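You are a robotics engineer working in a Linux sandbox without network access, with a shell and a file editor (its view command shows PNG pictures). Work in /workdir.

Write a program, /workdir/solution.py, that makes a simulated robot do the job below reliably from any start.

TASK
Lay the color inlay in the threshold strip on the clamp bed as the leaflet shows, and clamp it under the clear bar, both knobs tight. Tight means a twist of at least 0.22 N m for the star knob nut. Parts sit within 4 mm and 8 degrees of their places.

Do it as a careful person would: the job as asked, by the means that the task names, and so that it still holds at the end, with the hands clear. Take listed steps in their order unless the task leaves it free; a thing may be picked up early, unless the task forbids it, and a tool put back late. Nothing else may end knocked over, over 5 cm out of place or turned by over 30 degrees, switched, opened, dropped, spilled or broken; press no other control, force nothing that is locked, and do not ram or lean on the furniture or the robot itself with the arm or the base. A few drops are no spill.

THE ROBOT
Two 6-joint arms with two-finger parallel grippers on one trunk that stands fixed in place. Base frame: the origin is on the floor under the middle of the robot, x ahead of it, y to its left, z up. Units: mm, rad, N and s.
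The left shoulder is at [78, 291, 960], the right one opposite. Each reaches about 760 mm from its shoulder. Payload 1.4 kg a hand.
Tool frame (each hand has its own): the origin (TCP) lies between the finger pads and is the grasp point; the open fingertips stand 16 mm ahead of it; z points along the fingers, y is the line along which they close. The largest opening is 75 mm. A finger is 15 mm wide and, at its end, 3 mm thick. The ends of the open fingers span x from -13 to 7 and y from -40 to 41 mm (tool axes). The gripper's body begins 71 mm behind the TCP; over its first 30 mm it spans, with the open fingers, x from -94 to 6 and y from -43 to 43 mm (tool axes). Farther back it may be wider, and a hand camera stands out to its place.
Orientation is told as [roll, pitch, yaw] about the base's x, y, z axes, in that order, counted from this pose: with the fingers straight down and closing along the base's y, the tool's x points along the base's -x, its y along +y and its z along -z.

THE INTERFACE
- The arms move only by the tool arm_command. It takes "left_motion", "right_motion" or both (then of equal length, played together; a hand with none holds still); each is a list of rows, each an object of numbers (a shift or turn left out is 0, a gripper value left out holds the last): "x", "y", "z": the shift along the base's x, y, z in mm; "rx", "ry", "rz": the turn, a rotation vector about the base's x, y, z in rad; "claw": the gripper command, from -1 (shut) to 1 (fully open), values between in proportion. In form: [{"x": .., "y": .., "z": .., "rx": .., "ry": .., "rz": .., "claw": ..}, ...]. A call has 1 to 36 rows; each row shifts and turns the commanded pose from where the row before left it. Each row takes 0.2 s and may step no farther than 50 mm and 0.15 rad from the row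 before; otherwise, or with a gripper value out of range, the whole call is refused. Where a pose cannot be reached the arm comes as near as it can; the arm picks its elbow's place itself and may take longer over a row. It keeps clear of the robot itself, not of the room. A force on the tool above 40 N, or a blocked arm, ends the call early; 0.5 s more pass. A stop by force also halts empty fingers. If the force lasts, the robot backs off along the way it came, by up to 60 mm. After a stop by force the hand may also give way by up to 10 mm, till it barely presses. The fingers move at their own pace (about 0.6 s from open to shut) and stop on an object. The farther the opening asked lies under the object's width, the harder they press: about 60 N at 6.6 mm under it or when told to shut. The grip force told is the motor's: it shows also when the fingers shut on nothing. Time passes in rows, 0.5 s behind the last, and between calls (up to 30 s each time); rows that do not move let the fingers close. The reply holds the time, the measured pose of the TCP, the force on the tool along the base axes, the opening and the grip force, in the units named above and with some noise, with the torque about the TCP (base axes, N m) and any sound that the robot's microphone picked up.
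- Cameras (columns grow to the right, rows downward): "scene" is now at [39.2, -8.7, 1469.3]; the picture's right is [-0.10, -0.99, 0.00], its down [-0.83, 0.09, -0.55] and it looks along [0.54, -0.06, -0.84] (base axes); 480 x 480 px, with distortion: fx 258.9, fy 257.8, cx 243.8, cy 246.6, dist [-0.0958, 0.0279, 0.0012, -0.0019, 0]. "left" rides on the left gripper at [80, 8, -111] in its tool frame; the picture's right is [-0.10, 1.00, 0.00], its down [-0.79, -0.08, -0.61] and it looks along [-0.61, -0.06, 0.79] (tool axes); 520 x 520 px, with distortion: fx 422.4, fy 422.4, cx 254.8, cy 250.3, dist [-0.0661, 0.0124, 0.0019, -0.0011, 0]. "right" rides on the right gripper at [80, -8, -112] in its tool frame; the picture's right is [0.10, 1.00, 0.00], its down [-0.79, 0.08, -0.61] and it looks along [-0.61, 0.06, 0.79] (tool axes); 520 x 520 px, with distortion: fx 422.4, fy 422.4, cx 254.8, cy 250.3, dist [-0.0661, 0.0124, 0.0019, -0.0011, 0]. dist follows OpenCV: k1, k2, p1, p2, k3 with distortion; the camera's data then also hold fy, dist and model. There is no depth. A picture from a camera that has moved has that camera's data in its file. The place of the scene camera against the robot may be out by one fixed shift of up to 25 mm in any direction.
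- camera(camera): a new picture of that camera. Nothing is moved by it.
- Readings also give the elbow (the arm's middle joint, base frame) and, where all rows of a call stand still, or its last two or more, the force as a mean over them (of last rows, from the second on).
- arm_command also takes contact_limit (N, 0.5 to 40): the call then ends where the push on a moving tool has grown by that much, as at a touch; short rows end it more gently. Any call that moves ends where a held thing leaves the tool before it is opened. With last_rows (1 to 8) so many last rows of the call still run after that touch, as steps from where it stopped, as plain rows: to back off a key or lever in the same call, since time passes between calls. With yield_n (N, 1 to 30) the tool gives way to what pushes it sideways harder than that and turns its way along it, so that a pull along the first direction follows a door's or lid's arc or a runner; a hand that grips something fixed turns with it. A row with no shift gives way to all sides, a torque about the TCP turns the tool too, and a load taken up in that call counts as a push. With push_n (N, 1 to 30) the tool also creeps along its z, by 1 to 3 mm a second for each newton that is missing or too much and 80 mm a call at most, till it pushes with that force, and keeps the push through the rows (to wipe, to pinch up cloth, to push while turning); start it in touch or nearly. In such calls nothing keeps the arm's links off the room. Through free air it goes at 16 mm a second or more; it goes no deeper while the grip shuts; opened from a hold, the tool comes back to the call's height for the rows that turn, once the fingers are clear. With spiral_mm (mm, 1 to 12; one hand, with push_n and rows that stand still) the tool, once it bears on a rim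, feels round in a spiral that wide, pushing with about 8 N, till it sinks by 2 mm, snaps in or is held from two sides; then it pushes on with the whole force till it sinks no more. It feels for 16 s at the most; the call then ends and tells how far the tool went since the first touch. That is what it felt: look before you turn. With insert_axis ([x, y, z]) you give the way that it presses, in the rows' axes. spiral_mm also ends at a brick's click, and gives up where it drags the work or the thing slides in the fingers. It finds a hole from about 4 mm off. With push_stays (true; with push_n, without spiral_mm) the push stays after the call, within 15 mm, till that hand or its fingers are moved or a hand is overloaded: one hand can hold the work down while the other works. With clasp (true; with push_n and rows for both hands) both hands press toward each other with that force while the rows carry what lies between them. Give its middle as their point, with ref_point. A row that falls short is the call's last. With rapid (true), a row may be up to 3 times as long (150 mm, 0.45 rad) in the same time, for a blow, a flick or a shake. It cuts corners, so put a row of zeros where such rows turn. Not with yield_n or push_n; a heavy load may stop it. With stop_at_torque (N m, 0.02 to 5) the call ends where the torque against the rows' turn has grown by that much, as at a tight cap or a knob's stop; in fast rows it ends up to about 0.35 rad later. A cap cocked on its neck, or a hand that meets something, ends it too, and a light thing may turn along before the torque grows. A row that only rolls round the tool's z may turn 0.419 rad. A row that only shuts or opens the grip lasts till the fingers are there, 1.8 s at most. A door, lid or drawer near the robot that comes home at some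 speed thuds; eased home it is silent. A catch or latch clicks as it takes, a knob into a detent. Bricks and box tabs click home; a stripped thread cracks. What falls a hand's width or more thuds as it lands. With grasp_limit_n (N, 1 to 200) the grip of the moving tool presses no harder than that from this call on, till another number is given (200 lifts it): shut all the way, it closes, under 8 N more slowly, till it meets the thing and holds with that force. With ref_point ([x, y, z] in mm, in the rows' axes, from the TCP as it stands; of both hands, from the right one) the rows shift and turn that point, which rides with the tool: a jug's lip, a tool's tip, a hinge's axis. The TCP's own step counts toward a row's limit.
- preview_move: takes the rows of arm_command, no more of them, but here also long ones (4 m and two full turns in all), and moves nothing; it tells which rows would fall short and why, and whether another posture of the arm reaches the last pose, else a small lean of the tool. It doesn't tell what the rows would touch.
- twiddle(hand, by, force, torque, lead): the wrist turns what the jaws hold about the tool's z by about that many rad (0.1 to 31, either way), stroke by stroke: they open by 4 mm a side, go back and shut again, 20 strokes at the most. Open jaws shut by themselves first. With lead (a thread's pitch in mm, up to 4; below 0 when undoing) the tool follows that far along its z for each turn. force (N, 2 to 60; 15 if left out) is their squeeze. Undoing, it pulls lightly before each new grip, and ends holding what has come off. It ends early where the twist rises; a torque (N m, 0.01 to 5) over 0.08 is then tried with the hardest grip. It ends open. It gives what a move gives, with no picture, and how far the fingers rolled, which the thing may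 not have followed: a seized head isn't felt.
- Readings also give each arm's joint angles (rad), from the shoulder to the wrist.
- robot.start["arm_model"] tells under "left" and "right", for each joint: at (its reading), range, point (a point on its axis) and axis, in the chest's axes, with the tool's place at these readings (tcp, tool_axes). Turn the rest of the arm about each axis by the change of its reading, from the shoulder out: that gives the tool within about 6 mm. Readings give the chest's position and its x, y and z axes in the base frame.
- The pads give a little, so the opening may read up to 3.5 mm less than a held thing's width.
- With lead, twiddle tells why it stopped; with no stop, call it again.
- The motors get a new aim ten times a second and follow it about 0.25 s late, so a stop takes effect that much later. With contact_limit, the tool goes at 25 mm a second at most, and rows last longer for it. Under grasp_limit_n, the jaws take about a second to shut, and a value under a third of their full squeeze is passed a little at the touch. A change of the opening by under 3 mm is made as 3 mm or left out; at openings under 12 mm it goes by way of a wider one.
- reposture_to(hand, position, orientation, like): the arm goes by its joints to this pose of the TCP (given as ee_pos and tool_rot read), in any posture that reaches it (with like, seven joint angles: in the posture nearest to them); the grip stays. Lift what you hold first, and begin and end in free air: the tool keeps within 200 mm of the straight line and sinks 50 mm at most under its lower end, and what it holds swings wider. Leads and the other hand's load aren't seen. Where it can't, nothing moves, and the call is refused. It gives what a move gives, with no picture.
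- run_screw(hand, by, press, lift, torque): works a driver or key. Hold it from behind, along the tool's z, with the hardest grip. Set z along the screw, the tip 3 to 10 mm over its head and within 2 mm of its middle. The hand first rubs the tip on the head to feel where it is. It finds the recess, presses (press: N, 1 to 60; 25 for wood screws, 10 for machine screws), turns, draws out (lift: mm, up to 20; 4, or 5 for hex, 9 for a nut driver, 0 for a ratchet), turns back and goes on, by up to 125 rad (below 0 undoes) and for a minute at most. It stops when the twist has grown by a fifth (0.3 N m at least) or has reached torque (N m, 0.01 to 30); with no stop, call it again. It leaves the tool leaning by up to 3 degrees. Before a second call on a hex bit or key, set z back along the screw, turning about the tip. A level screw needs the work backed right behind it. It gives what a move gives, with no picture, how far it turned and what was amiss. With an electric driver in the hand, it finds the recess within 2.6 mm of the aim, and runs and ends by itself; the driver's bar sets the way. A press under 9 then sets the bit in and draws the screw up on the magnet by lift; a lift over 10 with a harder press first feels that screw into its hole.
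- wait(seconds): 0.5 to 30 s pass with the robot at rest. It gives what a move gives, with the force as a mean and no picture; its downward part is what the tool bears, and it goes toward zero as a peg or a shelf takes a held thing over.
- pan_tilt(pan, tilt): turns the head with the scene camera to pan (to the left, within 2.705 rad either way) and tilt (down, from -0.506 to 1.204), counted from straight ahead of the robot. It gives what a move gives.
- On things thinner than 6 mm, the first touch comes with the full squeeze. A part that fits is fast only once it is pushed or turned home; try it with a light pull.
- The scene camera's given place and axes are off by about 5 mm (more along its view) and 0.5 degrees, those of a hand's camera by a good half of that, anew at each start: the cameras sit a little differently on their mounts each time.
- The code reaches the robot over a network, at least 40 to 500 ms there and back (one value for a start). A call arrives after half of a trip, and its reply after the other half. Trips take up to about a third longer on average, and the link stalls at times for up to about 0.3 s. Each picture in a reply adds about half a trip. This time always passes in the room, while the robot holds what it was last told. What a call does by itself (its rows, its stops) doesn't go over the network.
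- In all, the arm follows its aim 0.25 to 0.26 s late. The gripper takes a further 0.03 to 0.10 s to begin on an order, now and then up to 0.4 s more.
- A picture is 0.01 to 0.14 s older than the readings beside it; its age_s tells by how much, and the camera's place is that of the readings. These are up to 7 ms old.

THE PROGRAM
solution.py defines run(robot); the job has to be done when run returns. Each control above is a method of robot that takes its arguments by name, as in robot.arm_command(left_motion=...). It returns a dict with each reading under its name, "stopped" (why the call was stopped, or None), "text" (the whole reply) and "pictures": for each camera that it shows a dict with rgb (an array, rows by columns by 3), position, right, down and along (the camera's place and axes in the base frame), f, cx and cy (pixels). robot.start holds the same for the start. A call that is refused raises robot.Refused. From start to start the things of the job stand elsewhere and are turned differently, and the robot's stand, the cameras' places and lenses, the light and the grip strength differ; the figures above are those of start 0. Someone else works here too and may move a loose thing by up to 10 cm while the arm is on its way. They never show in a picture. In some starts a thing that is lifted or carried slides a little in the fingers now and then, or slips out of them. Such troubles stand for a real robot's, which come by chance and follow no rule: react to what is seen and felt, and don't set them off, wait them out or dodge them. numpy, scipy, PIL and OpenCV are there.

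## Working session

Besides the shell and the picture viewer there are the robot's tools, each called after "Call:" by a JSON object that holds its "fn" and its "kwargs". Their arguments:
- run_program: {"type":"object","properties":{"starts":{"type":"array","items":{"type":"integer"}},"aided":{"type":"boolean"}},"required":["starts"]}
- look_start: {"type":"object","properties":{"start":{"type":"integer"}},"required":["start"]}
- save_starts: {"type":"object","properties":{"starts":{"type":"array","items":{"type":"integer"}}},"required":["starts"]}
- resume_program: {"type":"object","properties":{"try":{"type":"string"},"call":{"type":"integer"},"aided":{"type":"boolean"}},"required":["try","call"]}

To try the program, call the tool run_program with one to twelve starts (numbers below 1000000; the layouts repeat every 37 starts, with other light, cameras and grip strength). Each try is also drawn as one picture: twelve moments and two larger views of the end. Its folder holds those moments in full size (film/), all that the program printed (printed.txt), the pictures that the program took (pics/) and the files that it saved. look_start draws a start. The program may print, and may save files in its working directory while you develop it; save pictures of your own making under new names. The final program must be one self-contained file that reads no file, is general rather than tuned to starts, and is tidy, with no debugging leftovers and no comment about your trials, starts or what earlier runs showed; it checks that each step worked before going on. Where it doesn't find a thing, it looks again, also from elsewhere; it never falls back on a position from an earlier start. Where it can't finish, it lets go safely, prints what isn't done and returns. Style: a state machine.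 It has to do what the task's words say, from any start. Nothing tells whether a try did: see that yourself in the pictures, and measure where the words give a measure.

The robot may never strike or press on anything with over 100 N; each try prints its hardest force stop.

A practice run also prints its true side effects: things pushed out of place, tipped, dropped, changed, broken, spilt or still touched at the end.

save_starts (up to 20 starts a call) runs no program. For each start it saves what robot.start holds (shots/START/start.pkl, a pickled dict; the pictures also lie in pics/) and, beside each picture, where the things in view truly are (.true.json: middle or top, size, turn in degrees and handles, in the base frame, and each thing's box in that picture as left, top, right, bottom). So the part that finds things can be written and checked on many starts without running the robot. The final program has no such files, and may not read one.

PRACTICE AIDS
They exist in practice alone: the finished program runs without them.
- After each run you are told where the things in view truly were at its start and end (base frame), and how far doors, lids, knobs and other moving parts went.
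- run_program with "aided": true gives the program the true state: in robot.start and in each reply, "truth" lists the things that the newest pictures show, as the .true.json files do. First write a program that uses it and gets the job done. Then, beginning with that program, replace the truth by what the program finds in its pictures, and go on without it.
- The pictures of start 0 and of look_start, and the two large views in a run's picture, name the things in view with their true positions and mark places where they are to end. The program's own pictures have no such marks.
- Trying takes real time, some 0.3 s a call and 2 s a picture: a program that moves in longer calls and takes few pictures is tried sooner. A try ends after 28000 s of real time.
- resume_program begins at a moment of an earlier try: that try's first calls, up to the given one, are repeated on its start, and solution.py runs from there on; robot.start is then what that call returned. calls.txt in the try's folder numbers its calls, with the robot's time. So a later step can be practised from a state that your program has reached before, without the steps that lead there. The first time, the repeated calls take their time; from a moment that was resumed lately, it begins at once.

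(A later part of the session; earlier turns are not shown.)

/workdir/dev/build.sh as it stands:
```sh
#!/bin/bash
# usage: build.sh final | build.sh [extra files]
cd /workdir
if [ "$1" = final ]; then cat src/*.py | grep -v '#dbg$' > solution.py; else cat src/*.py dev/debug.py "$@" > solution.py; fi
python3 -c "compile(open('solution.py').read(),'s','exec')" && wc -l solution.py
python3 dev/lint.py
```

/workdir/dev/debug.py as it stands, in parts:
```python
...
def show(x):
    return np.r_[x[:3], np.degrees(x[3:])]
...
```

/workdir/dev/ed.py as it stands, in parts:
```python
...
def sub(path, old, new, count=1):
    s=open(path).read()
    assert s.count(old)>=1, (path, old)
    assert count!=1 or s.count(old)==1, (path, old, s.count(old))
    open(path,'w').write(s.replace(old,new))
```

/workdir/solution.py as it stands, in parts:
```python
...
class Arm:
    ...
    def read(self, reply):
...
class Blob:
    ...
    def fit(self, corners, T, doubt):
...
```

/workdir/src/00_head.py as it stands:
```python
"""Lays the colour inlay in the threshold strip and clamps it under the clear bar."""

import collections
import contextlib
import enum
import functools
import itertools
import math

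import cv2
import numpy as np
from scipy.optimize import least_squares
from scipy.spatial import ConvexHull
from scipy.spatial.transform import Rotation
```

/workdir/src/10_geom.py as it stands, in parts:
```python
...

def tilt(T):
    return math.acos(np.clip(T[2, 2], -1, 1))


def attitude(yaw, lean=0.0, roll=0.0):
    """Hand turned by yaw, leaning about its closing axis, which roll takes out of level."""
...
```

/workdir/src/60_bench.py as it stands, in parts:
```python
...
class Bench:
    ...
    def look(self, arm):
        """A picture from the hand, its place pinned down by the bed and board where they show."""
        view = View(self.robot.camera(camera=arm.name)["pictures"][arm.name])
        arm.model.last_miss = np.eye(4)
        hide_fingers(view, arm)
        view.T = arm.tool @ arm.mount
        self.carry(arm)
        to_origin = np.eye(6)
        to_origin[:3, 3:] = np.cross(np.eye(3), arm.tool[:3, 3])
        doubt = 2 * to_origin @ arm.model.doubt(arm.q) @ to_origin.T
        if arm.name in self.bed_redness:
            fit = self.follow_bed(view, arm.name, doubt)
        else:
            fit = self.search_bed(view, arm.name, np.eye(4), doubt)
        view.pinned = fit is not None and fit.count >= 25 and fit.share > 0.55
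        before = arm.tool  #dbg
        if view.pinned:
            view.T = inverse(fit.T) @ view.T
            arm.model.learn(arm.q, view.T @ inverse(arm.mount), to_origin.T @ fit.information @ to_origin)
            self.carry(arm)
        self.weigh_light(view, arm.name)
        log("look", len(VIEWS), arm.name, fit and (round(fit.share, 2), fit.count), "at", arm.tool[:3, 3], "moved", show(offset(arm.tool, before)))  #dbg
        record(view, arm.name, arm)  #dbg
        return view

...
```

```bash
cd /workdir && cat src/82_clasp.py src/85_screw.py; cat dev/debug.py; cat dev/lint.py
```

```text
# ----------------------------------------------------------------- the bar behind the bed

def leftward(bar):
    """The bar's pose with its x to the left, so that its y points toward the robot."""
    return bar.T if bar.T[1, 0] > 0 else bar.T @ HALF_TURN


def find_again(bench, bar, arms):
    """Makes sure with the hands' cameras that the bar is where it was, and measures it anew."""
    T = refit_slab([bench.look(arm) for arm in arms], BAR, bar.T, bench.covers([bar]), 14, 0.45)
    bar.forget()
    if T is None:
        raise Setback("the bar is not where it was")
    bar.T = T


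class Tow:
    """One stroke of shut fingers that brings the bar to where it is easier to take.

    Hooked over its far edge, they draw it near and in line with the bed; beyond the board they may
    bear on its top instead, which takes less reach. Once it is in line, they push it by its end toward
    the middle between the arms. At its near end they merely swivel it, which is done only if it is
    needed to get any grip at all. The places where earlier strokes have jammed are avoided.
    """

    HOOK, DRAG = 12.0, np.array([-1.4, 0.0, -4.0])

    def __init__(self, bench, bar, needed, jams):
        self.bench, self.bar, self.cost, self.start, self.jams = bench, bar, np.inf, leftward(bar), jams
        self.spots = (-120, -90) * bool(needed) + (-45, 0, 40, 80, 120)
        yaws, rolls = degrees(-180, 165, 15), degrees(0, 70, 5)
        R = attitude(yaws[:, None], 0.0, rolls)
        for (first, last, force, extra), arm in itertools.product(self.strokes(), bench.arms):
            ends = [pose(point - FINGER_LENGTH * R[..., 2], R) for point in (first, last)]
            costs = [posture_cost(arm, poses) + 3 * rolls for poses in ends]
            for cost, poses, obstacles in zip(costs, ends, (bench.obstacles(), bench.obstacles([bar]))):
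                if (can := np.isfinite(cost)).any():
                    cost[can] += room_cost(hand_room(arm, shifted(poses[can], 3 * UP), 0, obstacles))
            total = costs[0].min(axis=1) + costs[1].min(axis=1) + extra
            total += 8 * sum(np.linalg.norm(jam - first) < 45 for jam in jams)
            if total.min() < self.cost:
                yaw, self.cost, self.arm, self.force = total.argmin(), total.min(), arm, force
                self.first, self.last = (poses[yaw, cost[yaw].argmin()] for poses, cost in zip(ends, costs))
        log("tow", self.cost, *([self.arm.name, describe(self.first), self.first[:3, 3], describe(self.last), self.last[:3, 3]] if np.isfinite(self.cost) else []))  #dbg

    def strokes(self):
        """Where the fingertips might start and end, with which force, and how much less that would be worth.

        Strokes that tip the bar over the board's edge are kept short, lest its raised end ride up on the bed.
        """
        T, (length, width, height) = self.start, BAR_SIZE
        left, right = apply(T, np.outer((1, -1), (length / 2, 0, 0)))[:, 0]
        on_table = T[2, 3] < TABLE + 2
        line = BOARD_HIGH[0] + width / 2 if on_table else np.clip(min(left, right), 80, 112)
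        if max(left, right) > line + 25:
            holds = [(along, width / 2 + self.HOOK, height - 1, -2.5 * UP, 0) for along in self.spots]
            holds += [(along, -5, height + 2, self.DRAG, 2) for along in self.spots
                      if on_table or along > 0 and T[0, 3] > BOARD_HIGH[0] + 15]
            for along, beyond, level, force, extra in holds:
                first = apply(T, (along * np.sign(left - right), -beyond, level))
                last = np.array([line + beyond, first[1], TABLE * on_table + level])
                if first[0] > BOARD_HIGH[0] + width / 2 and not on_table:
                    last[0] = max(last[0], first[0] - max(min(left, right) - 80, 20))
                if first[0] > last[0] + 12:
                    yield first, last, force, extra + 5 * (along <= 0) + abs(along - 70) / 60
            return
        aside = np.mean([apply(arm.model.base, shoulder(arm.side))[1] for arm in self.bench.arms]) - T[1, 3]
        slides = np.sign(aside) * np.arange(10, min(abs(aside), 150), 10)
        room = clearance(T @ pose(np.outer(slides, (1, 0, 0))), BAR.surface, self.bench.bodies([self.bar])) if len(slides) else []
        for slide in slides[np.cumprod(np.greater(room, 5)) > 0][3:][::-3]:
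            first = apply(T, (-np.sign(slide) * (length / 2 + 14), 0, 6))
            yield first, first + (slide + 7 * np.sign(slide)) * T[:3, 0], -0.3 * UP, -abs(slide) / 20

    def draw(self):
        bench, arm, bar = self.bench, self.arm, self.bar
        bench.use(arm)
        bench.travel(arm, raised(self.first, 60), FULL_OPENING)
        find_again(bench, bar, [arm])
        before, jam = leftward(bar), None
        first = shifted(self.first, before[:3, 3] - self.start[:3, 3])
        arm.set_opening(0, 30)
        arm.settle(shifted(first, 12 * UP), 1.5)
        arm.press(first, self.force * UP)
        bar.forget()
        stroke = offset(self.last, first)
        way, length = unit(stroke[:3] * (1, 1, 0)), np.linalg.norm(stroke[:2])
        most_lag = 7 + 15 * abs(way[1])
        for T in nudged(first, np.outer(np.linspace(0, 1, 2 + int(1.3 * length / most_lag))[1:], stroke)):
            if arm.press(T, self.force, 4)[:3] @ way < -most_lag:
                jam = arm.tool
                break
        log("  towed", show(offset(arm.tool, self.last)), self.force, jam is not None)  #dbg
        arm.relax()
        arm.move(shifted(arm.tool, 50 * UP - 6 * way), 8)
        bench.search([bar], bar.last_place)
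        if bar.T is not None and abs(apply(leftward(bar), BAR.corners) - apply(before, BAR.corners)).max() < 6:
            jam = self.first
        if jam is not None:
            self.jams.append(apply(jam, FINGER_LENGTH * UP))


class Clasp:
    """Brings the bar to the board's front, pressed end to end between the shut fingers of both hands.

    It serves where the bar lies too far off for one hand to close across it. The hands lean out to
    get there and may come more upright on the way back, so that the bar lands on an edge and settles.
    """

    FORCE, GAP, HIGH = 7.0, 9.0, STUD_TOP + 32

    def __init__(self, bench, planner):
        self.bench, self.bar = bench, planner.thing
        self.roll = math.atan2(*leftward(self.bar)[2, 1:3])
        self.cost, options = np.inf, [self.holds_at_rest(arm) for arm in bench.arms]
        places = planner.stage_places()[:, 6] + abs(np.array(STAGE)[:, 1] - self.bar.middle[1] / 2) / 90
        for place, roll in itertools.product(cheapest(places, 7), np.minimum(self.roll + degrees(0, 36, 12), 0.85)):
            landing = pose(STAGE[place] + (6 + 15 * abs(math.sin(roll))) * UP, rot_y(roll) @ rot_z(math.pi / 2)) @ pose(-BAR.middle)
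            costs = [cost + self.cost_along(arm, self.way(landing)[3:], holds, -1) for arm, (holds, cost) in zip(bench.arms, options)]
            cost = max(cost.min() for cost in costs) + 2 * abs(roll) + places[place] - places.min()
            if cost < self.cost:
                self.cost, self.landing = cost, landing
                self.holds = [holds[cost.argmin()] for (holds, _), cost in zip(options, costs)]
        log("clasp", self.cost, *([self.landing[:3, 3], np.degrees(tilt(self.landing)), [describe(h) for h in self.holds]] if np.isfinite(self.cost) else []))  #dbg

    def way(self, landing):
        """The bar's poses: at rest, just lifted, high up, over the bed, high in front, landed."""
        start = leftward(self.bar)
        level = pose(start[:3, 3], rot_z(heading(start)) @ rot_x(self.roll))
        high, front = (shifted(T, (self.HIGH - T[2, 3]) * UP) for T in (level, landing))
        return np.array([start, shifted(start, 25 * UP), high, nudged(high, offset(front, high) / 2), front, landing])

    def cost_along(self, arm, way, holds, low):
        """For each hold: the worst posture on the way, and how cramped it is at the way's low pose."""
        poses = way[:, None] @ holds
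        cost = posture_cost(arm, poses).max(axis=0)
        if (can := np.isfinite(cost)).any():
            for gap in (0, self.GAP):
                cost[can] += room_cost(hand_room(arm, poses[low, can] @ pose((-gap, 0, 0)), 0, self.bench.obstacles([self.bar]))) / 4
        return cost

    def holds_at_rest(self, arm):
        """Poses, in the bar's frame, at which a hand lays its fingers' edges flat against its end; and their costs."""
        R = attitude(0.0, 0.0, degrees(-65, 65, 2.5))
        at = (BAR_SIZE[0] / 2 + FINGER_EDGE, 0, 2) - fingertips(R, BAR_SIZE[2] - 2) * (0, 1, 1)
        holds = pose(R=rot_z(math.pi * (arm.side > 0))) @ pose(at, R)
        return holds, self.cost_along(arm, self.way(np.eye(4))[:3], holds, 0)

    def beside(self, T, hold, height):
        return raised(T @ hold @ pose((-self.GAP, 0, 0)), height)

    def lead(self, start, end, forces=(FORCE, FORCE), gaps=(0, 0)):
        """Leads both hands with the bar from one pose to another, while their force and their gap to its ends change.

        Returns the bar's middle, and whether the hands are as far apart as the bar is long.
        """
        shares = np.r_[0, eased(max(10, int(distance(end, start)[0] / 9)))]
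        poses = nudged(start, np.outer(shares, offset(end, start)))
        force, gap = between(*np.transpose([forces, gaps]), shares).T
        parts = {}
        for arm, hold in zip(self.bench.arms, self.holds):
            inward = arm.side * poses[:, :3, 0]
            parts[arm] = arm.way_along(shifted(poses @ hold, -gap[:, None] * inward), force[:, None] * inward)
        play(parts, 2)
        left, right = (apply(arm.tool @ inverse(hold), BAR.middle) for arm, hold in zip(self.bench.arms, self.holds))
        log("  clasp", *[show(offset(arm.tool, end @ hold)) for arm, hold in zip(self.bench.arms, self.holds)])  #dbg
        return (left + right) / 2, (left - right) @ end[:3, 0] > -3 * self.FORCE

    def carry(self):
        bench, bar = self.bench, self.bar
        for arm, hold in zip(bench.arms, self.holds):
            bench.travel(arm, self.beside(leftward(bar), hold, 60), FULL_OPENING)
        find_again(bench, bar, bench.arms)
        for arm, hold in zip(bench.arms, self.holds):
            arm.set_opening(0, 30)
            arm.settle(self.beside(leftward(bar), hold, 22), 2.0)
            arm.press(self.beside(leftward(bar), hold, 0))
        find_again(bench, bar, bench.arms)
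        way = self.way(self.landing)
        bar.forget()
        self.lead(way[0], way[0], (0, self.FORCE), (self.GAP, 0))
        for start, end in zip(way, way[1:]):
            bar.last_place, held = self.lead(start, end)
            [peek(bench, arm) for arm in bench.arms[:1]]  #dbg
            if not held:
                break
        self.lead(end, end, (self.FORCE, 0), (0, self.GAP))
        for arm, hold in zip(bench.arms, self.holds):
            arm.move(self.beside(end, hold, 50), 8, FULL_OPENING)
        if not held:
            raise Setback("the bar slipped from between the hands")


class Screw:
    """A knob on its stud, turned stroke by stroke by the hand that reaches round it best.

    FIRM is the twist asked for plus the arm's own friction and a margin. The grip is light enough to
    slip over the star before a twist could turn the whole board.
    """

    OPENING, GRIP = 52.0, 24
    RISING, SNUG, FIRM = 0.2, 0.22, 0.45
    FEEL, SPIN, WRIST_GIVE = math.radians(30), math.radians(140), 1000 / STIFFNESS[-1]
    NEARLY_DOWN, ALL_BUT_DOWN, LOWEST = STUD_TOP - 4.8, STUD_TOP - 6.0, STUD_TOP - 11.0

    def __init__(self, bench, knob):
        self.bench, self.knob = bench, knob
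        yaws, ways = degrees(0, 350, 10), []
        for arm in bench.arms:
            poses = np.swapaxes([self.hand(yaws, lean) for lean in range(len(LEANS))], 0, 1)
            cost = np.maximum(posture_cost(arm, poses), posture_cost(arm, shifted(poses, HOVER * UP)))
            cost += room_cost(clearance(poses, hand_points(arm, self.OPENING), bench.obstacles([knob])), 3)
            for steps, slowness in ((14, 0.0), (8, 1.5)):
                worst, swing = worst_within(cost, steps) + slowness, steps * yaws[1] / 2
                yaw, lean = np.unravel_index(worst.argmin(), worst.shape)
                ways.append((worst.min(), arm, lean, yaws[yaw] - swing, swing))
        cost, self.arm, self.lean, self.middle, self.swing = min(ways, key=lambda way: way[0])
        log("screw", self.arm.name, cost, np.degrees(LEANS[self.lean]), np.degrees(self.middle), np.degrees(self.swing))  #dbg
        if not np.isfinite(cost):
            raise Setback("no hand reaches round the knob")
        self.yaw = self.middle

    @property
    def level(self):
        return self.knob.T[2, 3]

    def hand(self, yaw, lean=None):
        lean = self.lean if lean is None else lean
        return pose(self.knob.T[:3, 3] + HUB_HEIGHT * UP, rot_z(yaw)) @ pose(-FINGER_ENDS[lean], attitude(0, LEANS[lean]))

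    def flat(self, sense):
        """The yaw at which the pads lie on the star's flats with most room to turn, clockwise for a sense of 1."""
        first = self.middle + sense * self.swing
        return first - sense * (sense * (first - heading(self.knob.T)) % KNOB.period)

    def swing_to(self, yaw, force=(0, 0, 0), pace=0.125, **options):
        self.arm.follow(self.hand(np.linspace(self.yaw, yaw, 2 + int(abs(yaw - self.yaw) / pace))), force, 2, **options)
        self.yaw = yaw

    def grip(self):
        self.arm.set_opening(0, self.GRIP)
        if not 31 < self.arm.opening < 41:
            self.knob.forget()
            raise Setback("the knob is not on its stud")

    def twist(self, angle, **options):
        """Turns the knob clockwise by up to the angle, with a new grip if need be. Returns how far, and if it was stopped."""
        arm, sense, stopped = self.arm, np.sign(angle), False
        if sense * (self.yaw - self.middle) < 0.04 - self.swing:
            arm.relax(self.OPENING)
            self.swing_to(self.flat(sense))
            arm.lag.learn(arm.aim - arm.q)
            if distance(arm.tool, self.hand(self.yaw))[0] > 2.5:
                arm.settle(self.hand(self.yaw), 2.5)
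            self.grip()
        angle = sense * min(abs(angle), sense * (self.yaw - self.middle) + self.swing)
        try:
            self.swing_to(self.yaw - angle, -0.5 * UP, **options)
        except Stopped:
            angle, stopped = -offset(arm.tool, self.hand(self.yaw))[5], True
            self.yaw -= angle
        self.knob.T = screwed(self.knob.T, angle)
        log("  twist", self.level, np.degrees(self.yaw), show(offset(arm.tool, self.hand(self.yaw))), arm.moment[2], arm.opening)  #dbg
        return angle, stopped

    def turn_down(self, level, torque, back=0.0):
        """Turns the knob till it is down to the level or has borne the torque twice running, and then back by an angle.

        It is spun while it is high up, then turned slowly, and once it resists it is only nudged on.
        Returns whether it has borne the torque.
        """
        bench, arm, self.yaw = self.bench, self.arm, self.flat(1)
        bench.use(arm)
        bench.travel(arm, shifted(self.hand(self.yaw), HOVER * UP), self.OPENING)
        bench.look(arm)
        arm.settle(shifted(self.hand(self.yaw), 14 * UP), 1.5)
        arm.settle(self.hand(self.yaw), 2.5)
        self.grip()
        borne, nudges = 0, 1
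        for _ in range(300):
            if nudges:
                _, stopped = self.twist(self.WRIST_GIVE * np.clip(torque + 0.12 - arm.moment[2], 0.1, 0.45))
            elif self.level > self.ALL_BUT_DOWN:
                _, stopped = self.twist(self.SPIN)
            else:
                _, stopped = self.twist(self.FEEL, pace=0.018, stop_at_torque=self.RISING)
            borne = (borne + 1) * (arm.moment[2] > torque)
            nudges = 4 if stopped else max(nudges - 1, int(arm.moment[2] > self.RISING))
            if borne == 2 or self.level < level:
                break
        while back > 0.01:
            turned, stopped = self.twist(-back)
            back = 0 if stopped else back + turned
        arm.relax(self.OPENING)
        arm.move(shifted(self.hand(self.yaw), 2 * HOVER * UP))
        return borne == 2


import pickle, time as _time
VIEWS = []
_LOG = []
np.set_printoptions(precision=1, suppress=True, linewidth=200)
def log(*a):
    if not _LOG: _LOG.append(open("dbg.txt", "w"))
    print(*[round(float(x), 2) if isinstance(x, (float, np.floating)) else x for x in a], file=_LOG[0], flush=True)
def show(x):
    return np.r_[x[:3], np.degrees(x[3:])]
def record(view, name, arm=None):
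    d = dict(name=name, rgb=view.image.astype(np.uint8), T=view.T.copy(), told=view.told, focal=view.focal, centre=view.centre, dist=view.dist, free=np.packbits(view.free))
    if arm is not None:
        d.update(tool=arm.tool, mount=arm.mount, opening=arm.opening, q=arm.q, base=arm.model.base, pinned=view.pinned)
    view.index = len(VIEWS)
    VIEWS.append(None)
    with open("views.pkl", "ab") as f: pickle.dump(d, f)
TAG=['']
def trace(arm, r):
    if not hasattr(arm,'aim'): return
    n=arm.name
    d=dict(name=n, tag=TAG[0], call=_N[0], aim=arm.aim, q=arm.q, j=np.delete(r[n+'_joint angles'],2), sag=arm.lag.sag, drag=arm.lag.drag, friction=arm.lag.friction, F=np.array(r[n+'_wrist_force']), M=arm.moment, opening=arm.opening, tool=arm.tool, text=r['text'] if TAG[0] else '')
    with open("trace.pkl","ab") as f: pickle.dump(d,f)
def describe(T):
    y=T[:3,1]; yaw=np.arctan2(-y[0],y[1]); roll=np.arcsin(y[2]); z=(rot_z(yaw)@rot_x(roll)).T@T[:3,2]
    return 'y%d l%d r%d'%tuple(np.rint(np.degrees([yaw,np.arctan2(-z[0],-z[2]),roll])))

_N=[0,0.0]
import resource
def CALLS(): return "call %d t=%d" % tuple(_N) + " cpu=%d rss=%d" % (_time.process_time(), resource.getrusage(resource.RUSAGE_SELF).ru_maxrss/1024)
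class Counted:
    def __init__(self, robot): self._r=robot; self.start=robot.start; self.Refused=robot.Refused
    def __getattr__(self, name):
        def f(**k):
            r=getattr(self._r,name)(**k); _N[0]+=1; _N[1]=r.get("t",_N[1])
            if r.get("sound") or "sound" in r["text"].lower() and "none" not in r["text"].lower().split("sound")[1][:12]: log("   SOUND", r["text"].lower().split("sound")[1][:90].replace("\n"," | "))
            odd=[l for l in r["text"].split("\n") if l and not l.startswith(("t:","left_","right_","chest","head","left joints","right joints","stops so far","stopped in"))]
            if odd and name=="arm_command": log("   TEXT",odd)
            if r.get("stopped"): log("   STOPPED", r["stopped"])
            return r
        return f
def run(robot):
    Job(Counted(robot)).run()

def snapshot(job, state):
    if state.name not in ("CHOOSE","LAY","TAKE","FETCH","RECOVER","FIND","TIGHTEN"): return
    b=job.bench; ix=lambda t: None if t is None else b.things.index(t)
    d=dict(state=state.name, inspected=job.inspected, red=b.bed_redness, light=b.light, things=[{k:v for k,v in t.__dict__.items() if k!="kind"} for t in b.things],
           done=[(STEPS.index(s),ix(t)) for s,t in job.done.items()], step=job.step and STEPS.index(job.step), thing=ix(job.thing), arm=job.arm and job.arm.name,
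           arms=[dict(model=a.model.__dict__, lag=a.lag.__dict__, held=ix(a.held), own={k:v for k,v in a.__dict__.items() if k not in("robot","model","lag","held")}) for a in b.arms])
    with open("snaps.pkl","ab") as f: pickle.dump((_N[0],d),f)
def restore(robot, blob):
    import base64, zlib
    n,d=pickle.loads(zlib.decompress(base64.b64decode(blob))); _N[0]=n
    robot=Counted(robot); st=dict(robot.start); st["pictures"]={k:robot._r.camera(camera=k)["pictures"][k] for k in ("left","right")}; robot.start=st; _N[0]+=2
    job=Job(robot); b=job.bench; b.bed_redness,b.light=d["red"],d.get("light") or {k:(w,w@TINT-0.02,240.) for k,w in d["wood"].items()}
    for t,x in zip(b.things,d["things"]): t.__dict__.update(x)
    for a,x in zip(b.arms,d["arms"]):
        a.model.__dict__.update(x["model"]); a.lag.__dict__.update(x["lag"]); a.__dict__.update(x["own"]); a.held=None if x["held"] is None else b.things[x["held"]]
        if a.name==d["arm"]: job.arm=a
    job.surveyed=True; job.inspected=d.get("inspected",True)
    job.done={STEPS[s]:b.things[t] for s,t in d["done"]}
    for s,t in job.done.items():
        if s.kind is STRIP: t.T=pose(t.T[:3,3],rot_z(heading(t.T)))
        if s.kind in PIECES: t.seat=s.kind.seats[s.place]; t.T=job.worker.strip.T@t.in_strip
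    if d["step"] is not None:
        job.step=STEPS[d["step"]]; job.thing=b.things[d["thing"]]; job.planner=Planner(b,job.thing,job.worker.place_of(*job.step))
    return job, State[d["state"]]
PEEK=[False]
def peek(bench, arm):
    if not PEEK[0]: return
    r=bench.robot.camera(camera=arm.name); v=View(r["pictures"][arm.name]); v.T=arm.tool@arm.mount; v.pinned=False; record(v,arm.name,arm)
    log("  peek",len(VIEWS)-1,[(t["centre"],t["yaw"],t["tilt"]) for t in r.get("truth",[]) if "bar" in t["name"]])
# undefined globals, names read before assignment (straight-line), unknown attributes, unused names
import ast,sys,symtable,builtins,re,dis,types
src=open(sys.argv[1] if len(sys.argv)>1 else '/workdir/solution.py').read(); tree=ast.parse(src)
top=symtable.symtable(src,'s','exec'); G={s.get_name() for s in top.get_symbols() if s.is_assigned() or s.is_imported() or s.is_namespace()}|set(dir(builtins))
def walk(t):
    for s in t.get_symbols():
        if s.is_global() and s.is_referenced() and s.get_name() not in G: print('undefined',s.get_name(),'in',t.get_name())
    for c in t.get_children(): walk(c)
walk(top)
def codes(c):
    yield c
    for k in c.co_consts:
        if isinstance(k,types.CodeType): yield from codes(k)
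for c in codes(compile(src,'s','exec')):
    stored=set(c.co_varnames[:c.co_argcount+c.co_kwonlyargcount+bool(c.co_flags&4)+bool(c.co_flags&8)])|set(c.co_freevars)
    for i in dis.get_instructions(c):
        names=i.argval if isinstance(i.argval,tuple) else (i.argval,)
        if i.opname.startswith('STORE_FAST') or i.opname=='STORE_DEREF': stored.add(names[0]); stored.update(names if 'LOAD' not in i.opname else ())
        elif i.opname in('LOAD_FAST_CHECK','LOAD_DEREF') and names[0] not in stored: print('read before set',names[0],'in',c.co_name,i.positions.lineno)
loads={n.id for n in ast.walk(tree) if isinstance(n,ast.Name) and isinstance(n.ctx,ast.Load)}; attrs={n.attr for n in ast.walk(tree) if isinstance(n,ast.Attribute)}
defined={n.name for n in ast.walk(tree) if isinstance(n,(ast.FunctionDef,ast.ClassDef))}|{n.attr for n in ast.walk(tree) if isinstance(n,ast.Attribute) and isinstance(n.ctx,ast.Store)}|{n.id for n in ast.walk(tree) if isinstance(n,ast.Name) and isinstance(n.ctx,ast.Store)}
for n in ast.walk(tree):
    if isinstance(n,ast.Attribute) and isinstance(n.ctx,ast.Load):
        b=n.value; b=b.id if isinstance(b,ast.Name) else b.attr if isinstance(b,ast.Attribute) else ''
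        if b in('self','bench','arm','worker','planner','thing','kind','view','model','lag','Screw','screw') and n.attr not in defined: print('unknown attribute',b,n.attr,n.lineno)
if len(sys.argv)>2:
    for g in sorted(G-set(dir(builtins))-loads-{'run'}): print('unused',g)
    for n in ast.walk(tree):
        if isinstance(n,ast.FunctionDef) and n.name not in loads|attrs and not n.name.startswith('__'): print('unused def',n.name)
        if isinstance(n,ast.FunctionDef):
            st={x.id for x in ast.walk(n) if isinstance(x,ast.Name) and isinstance(x.ctx,ast.Store)}|{a.arg for a in n.args.args}; ld={x.id for x in ast.walk(n) if isinstance(x,ast.Name) and isinstance(x.ctx,ast.Load)}
            for x in st-ld-{'_','self'}: print('unused local',x,'in',n.name)
```

```bash
cd /workdir && cat > /tmp/tidy.py <<'E'
exec(open('dev/ed.py').read())
sub('src/10_geom.py', '''def tilt(T):
    return math.acos(np.clip(T[2, 2], -1, 1))


''', '')
sub('dev/debug.py', 'def show(x):', 'def tilt(T): return math.acos(np.clip(T[2, 2], -1, 1))\ndef show(x):')
sub('src/60_bench.py', '''        view.pinned = fit is not None and fit.count >= 25 and fit.share > 0.55
        before = arm.tool  #dbg
        if view.pinned:
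''', '''        view.pinned, before = fit is not None and fit.count >= 25 and fit.share > 0.55, arm.tool  #dbg
        if fit is not None and fit.count >= 25 and fit.share > 0.55:
''')
sub('src/85_screw.py', 'class Screw:', '# ----------------------------------------------------------------- tightening\n\nclass Screw:')
import glob
for p in sorted(glob.glob('src/*.py')):
    s = open(p).read().strip('\n') + '\n'
    open(p, 'w').write(s if p.endswith('00_head.py') else '\n\n' + s)
E
python3 /tmp/tidy.py; grep -n "tilt" dev/lib.py dev/fake.py | head; head -12 dev/lib.py; dev/build.sh final; python3 dev/lint.py solution.py u; awk 'length>120' solution.py | wc -l;  awk 'length>130{print FILENAME":"NR": "length}' solution.py; grep -nE "\b(log|show|peek|record|trace|snapshot|describe|CALLS|VIEWS)\(" solution.py | grep -v "np.log\|math.log"; cat -s solution.py | wc -l; grep -n -B3 -A2 "^# ------" solution.py | head -100
```

```text
dev/fake.py:14:        if t['tilt']<60: T,_=lyings(k,t['p']*[1,1,0],[0],[yaw],degrees(3,46,1))
dev/fake.py:16:        sc=np.array([abs(np.degrees(tilt(x))-t['tilt'])+abs(apply(x,k.middle)[2]-t['p'][2]) for x in T])
import glob,pickle,json,sys,time
for _f in sorted(glob.glob('/workdir/src/*.py')): exec(compile(open(_f).read(),_f,'exec'))
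np.set_printoptions(precision=1,suppress=True,linewidth=170)
VIEWS=[]; QUIET=[False]
def log(*a):
    if not QUIET[0]: print(*[round(float(x), 2) if isinstance(x, (float, np.floating)) else x for x in a])
def show(x): return np.r_[x[:3], np.degrees(x[3:])]
def record(*a): pass
def trace(*a): pass
def snapshot(*a): pass
def loadtrace(folder):
    out=[]
2789 solution.py
unused def choose
unused def adjust
unused def inspect
unused def find
unused def fetch
unused def lay
unused def check
unused def tighten
unused def recover
unused def retire
unused local outside in alike
55
solution.py:1167: 131
solution.py:1517: 135
solution.py:1767: 132
solution.py:1788: 133
solution.py:1927: 132
solution.py:2188: 131
solution.py:2259: 131
solution.py:2403: 132
solution.py:2404: 134
solution.py:2423: 133
1484:        pixels = math.sqrt(np.trace(J @ doubt @ J.T)) * view.focal[0] / np.linalg.norm(point - view.T[:3, 3])
2670
14-from scipy.spatial.transform import Rotation
15-
16-
17:# ----------------------------------------------------------------- geometry
18-
19-UP = np.array([0.0, 0.0, 1.0])
--
189-    return [(centre[0] + r * math.cos(a), centre[1] + r * math.sin(a), z) for r, z in profile for a in turns]
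190-
191-
192:# ----------------------------------------------------------------- the arms
193-
194-UPPER_ARM, FOREARM, FOREARM_BEND = 264.0, math.hypot(245, 60), math.atan2(60, 245)
--
525-        self.play([], rest=2)
526-
527-
528:# ----------------------------------------------------------------- pictures
529-
530-TINT = np.array([-0.837, -0.546, 0.0])
--
648-    return errors, np.c_[slope, np.cross(arm, slope)]
649-
650-
651:# ----------------------------------------------------------------- the things of the job
652-# The bench frame has the base's axes, and its origin on the board under the middle of the bed.
653-# Each thing's own frame has its length along x and its origin in the middle of its underside.
--
820-    return points, points * (1, -1, 1)
821-
822-
823:# ----------------------------------------------------------------- fitting shapes to pictures
824-
825-Fit = collections.namedtuple("Fit", "T information share count")
--
946-    view.free = 1 - cv2.dilate(covered, np.ones((9, 9), np.uint8))
947-
948-
949:# ----------------------------------------------------------------- finding loose parts
950-
951-BOARD_LOW, BOARD_HIGH = np.array([-175.0, -400.0]), np.array([135.0, 400.0])
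--
1276-        yield pose((a + b) / 2, rot_z(math.atan2(y, x)) @ rot_y(-math.asin(z)) @ rot_x(roll)) @ pose(-kind.middle)
1277-
1278-
1279:# ----------------------------------------------------------------- the bench
1280-
1281-PARKED = np.array([-0.85, 0.08, 1.65, 1.35, math.pi / 2, -0.5])
--
1663-        return min(self.arms, key=lambda arm: np.linalg.norm(apply(arm.model.base, shoulder(arm.side)) - point))
1664-
1665-
1666:# ----------------------------------------------------------------- planning grips
1667-
1668-LEANS = degrees(-54, 48, 6)
--
1880-        return Plan(cost, arm, options.T[k], options.opening[k], options.swung[k]) if np.isfinite(cost) else None
1881-
1882-
1883:# ----------------------------------------------------------------- handling
1884-
1885-STRIP_PLACE = shifted(ACROSS, BED_TOP * UP)
--
2286-        return True
2287-
2288-
2289:# ----------------------------------------------------------------- the bar behind the bed
2290-
2291-def leftward(bar):
--
2473-            raise Setback("the bar slipped from between the hands")
2474-
2475-
2476:# ----------------------------------------------------------------- tightening
2477-
2478-class Screw:
--
2578-        return borne == 2
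2579-
2580-
2581:# ----------------------------------------------------------------- the state machine
2582-
2583-State = enum.Enum("State", "SURVEY CHOOSE ADJUST INSPECT FIND FETCH TAKE SHIFT LAY CHECK TIGHTEN RECOVER RETIRE DONE")
```

```bash
cd /workdir && awk 'length>126{print NR": "$0}' solution.py
```

```text
436:         return 0.4 * np.maximum(16 - room.min(axis=-1), 0) + 4 * sum(abs(q - end).max(axis=-1) < 0.3 for end in self.dead_ends)
465:             if np.linalg.norm(x[:, :3], axis=1).max() < step and np.linalg.norm(x[:, 3:], axis=1).max() < min(0.12, step / 80):
1045:             weight *= unhidden(apply(T, points).reshape(-1, 3), self.view.T[:3, 3], self.covers, 0.0, 3.0).reshape(weight.shape)
1140:         for corners in sorted((apply(T, solid.corners) + solid.fillet * UP for solid, T in bodies), key=lambda c: c[:, 2].max()):
1167:         for k, depth in itertools.product(np.argsort(4 * np.linalg.norm(TIPS[tip], axis=1) - worth.max(axis=1))[:6], (-10, 0, 10)):
1517:             q = between(start, end + arm.lag.sag * bool(arm.held), logistic(9 * (shares - 0.5)) * 1.0225 - 0.01125 if lift else shares)
1592:         spots += [(thing.kind.colour, pixel) for thing in moved if view.is_free(pixel := view.project(thing.last_place + 5 * UP))]
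1605:         """The worth, kind and pose of what shows at the pixel, or None. Only a thing that has been moved can be on the bed."""
1727:         flip, lean, skew, slant, shift, depth, roll, bite = (a[keep] for a in (flip, lean, skew, slant, shift, depth, roll, bite))
1767:         self.goals = goal @ pose(R=rot_z(np.arange(0, math.tau - 0.1, math.radians(15) if self.kind is KNOB else self.kind.period)))
1783:         width = 2 * abs(apply(in_hand[0], self.kind.rim)[:, 1]).max() if self.kind is KNOB else 2 * self.kind.corners[:, 1].max()
1788:             cost[can] += room_cost(hand_room(arm, poses[can], min(width, 40 if self.kind is KNOB else 99) + 6, obstacles), spare - 1)
1927:             old, *new = (best_fit([view], kind, [T], resting_doubt(kind, T), covers, 5) for T in (before, thing.T) if T is not None)
2188:         fit = max((fit_edges([view], T, outline, doubt, reaches, STRIP_PLACE) for T, reaches in starts), key=lambda fit: fit.count)
2259:         for side, slide, aside in [*itertools.product([0], (0, 2.5, 5), [0]), *itertools.product((1, -1), (0, 4), (1.2, 3, 5, 8))]:
2260:             T = self.strip.T @ shifted(piece.seat, slide * inward) @ pose((0, side * aside, 1.5 * abs(side)), rot_x(0.1 * side))
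2356:         room = clearance(T @ pose(np.outer(slides, (1, 0, 0))), BAR.surface, self.bench.bodies([self.bar])) if len(slides) else []
2403:             landing = pose(STAGE[place] + (6 + 15 * abs(math.sin(roll))) * UP, rot_y(roll) @ rot_z(math.pi / 2)) @ pose(-BAR.middle)
2404:             costs = [cost + self.cost_along(arm, self.way(landing)[3:], holds, -1) for arm, (holds, cost) in zip(bench.arms, options)]
2423:                 cost[can] += room_cost(hand_room(arm, poses[low, can] @ pose((-gap, 0, 0)), 0, self.bench.obstacles([self.bar]))) / 4
2657:         piece, gap = max(((self.done[other], gap) for other, gap in wanted.items()), key=lambda pair: abs(pair[0].gap - pair[1]))
```

```bash
cd /workdir && sed -i 's/^def show(x): return/def tilt(T): return math.acos(np.clip(T[2, 2], -1, 1))\ndef show(x): return/' dev/lib.py && for f in src/*.py; do grep -v '#dbg$' $f | awk -v f=$f 'length>120 && length<=126{print substr(f,5,2)": "$0}'; done
```

```text
10:     return np.concatenate([function(some) for some in np.array_split(flat, 1 + len(flat) // size)]).reshape(poses.shape[:-2])
20:         """A cost for postures that bring the hand near the robot's own stand, or near where the arm has fallen short."""
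20:         return [dict(zip(("x", "y", "z", "rx", "ry", "rz"), map(float, step))) for step in offset(poses[1:], poses[:-1])]
40:         super().__init__(colour + " piece", colour, [solid], [-UP, *[UP] * (not same_turned_over), *sides], period, jaws, 14)
40:         jaws = [Jaw(rot_z(turn)[:, 0], (HUB_HEIGHT + 2) * UP, 6, (0,), (0, 12, -12), True) for turn in degrees(30, 150, 60)]
55: BARE_WOOD = np.array([(x, y, 0) for x in range(-170, 131, 10) for y in range(-395, 396, 10) if abs(x) > 65 or abs(y) > 190])
55: SHIFTS = np.array([(u, v) for u in range(-14, 15) for v in range(-14, 15) if (u + v) % 2 == 0 and math.hypot(u, v) < 14.5])
55:             points, tangents, out = edge_points(solid, eye, kind not in (BAR, KNOB) and reach < 5, 0.25 * (kind in PIECES))
55:     """Fits a thing from each starting pose, searching near and far, and keeps the fit that finds most of its outline."""
55:         score = cv2.filter2D(chart, -1, kernels[0] / kernels[0].sum() - ring / ring.sum(), borderType=cv2.BORDER_CONSTANT)
60:         points += [(x, y, z) for x in np.linspace(far, FINGER_EDGE, int((FINGER_EDGE - far) / 9) + 2) for y in (0, thick)]
60:             return logistic(25 * (warmth(inside) - warmth(outside) - 0.12)) * logistic(15 * (least_red - redness(inside)))
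60:             points = np.vstack([points, apply(arm.in_hand, surface), apply(arm.in_hand, drooping(arm.in_hand, surface))])
60:             return thing.kind.colour == colour and not unhidden(view.on_level([pixel], TABLE), eye, body, within, 0.0)[0]
60:                      if (alike := [thing for thing in missing if thing.kind.colour == colour]) and not is_known(colour, pixel)
60:                 middle, alike = apply(T, kind.middle), [thing for thing in missing if thing.T is None and thing.kind is kind]
60:                     thing = min(alike, key=lambda thing: np.linalg.norm(thing.last_place - middle) if thing in moved else 150)
60:                 found.append((worth, kind, T, worth > 8 and share > 0.72 and self.shows_whole(view, kind, T, self.things)))
60:                             thing.T = match_slab([v for v in views[-8:] if v.wood is not None], thing.kind, self.covers())
70:                            for x in np.arange(FINGER_EDGE, np.interp(z, (-36, 12.4, 17), (-51, -7.5, -6.5)) - 0.1, -0.5)])
70:     return np.where(reachable, elbow + 3 * near_stop + 4 * grazing + 2 * (1 + poses[..., 2, 2]) + arm.crowding(q), np.inf)
70:         """For each pose of the thing in the hand: the cost of putting it down at the front, and the hand's pose for that."""
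70:         turn = np.rint(np.degrees(np.arctan2(R[..., 1, 0] - R[..., 0, 1], R[..., 0, 0] + R[..., 1, 1])) / 15).astype(int) % 24
70:                 cost += np.minimum(np.linalg.norm(offset(options.T, arm.tool)[:, 3:], axis=1), 1) if arm is hovering else 1
80:         self.fit_held(arm, [bench.look(arm)], [unswung, flush(thing.kind, arm.in_hand)], 0.25 if thing.kind is BAR else 0.45)
80:         """Presses down on a point with shut fingers, which may then drag it along. Returns how far above it they bore."""
80:         """Whether the bar lies round its studs and flat on the pieces, by a look at both ends, and if in doubt by feel."""
80:         if not seated and best_fit(views, BAR, [BAR_PLACE], spread(1, 1, 1, 0.003, 0.003, 0.003), covers, 3).share > 0.25:
80:             turns = turns[np.cumprod(arm.model.joints(self.hand_at(arm, screwed(aim, turns)), 0.02)[1] | (turns < 0.5)) > 0]
80:         """Whether the knob that was let go shows upright on its stud; if it does, its turn is taken from the picture."""
80:         """Whether the piece shows in its seat in this picture, or else in one from the front, where riding shows best."""
85:         return pose(self.knob.T[:3, 3] + HUB_HEIGHT * UP, rot_z(yaw)) @ pose(-FINGER_ENDS[lean], attitude(0, LEANS[lean]))
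85:         """Turns the knob clockwise by up to the angle, with a new grip if need be. Returns how far, and if it was stopped."""
90:         """One hand takes the bar where it lies, or both bring it to the front; from far behind the bed it is towed first."""
```

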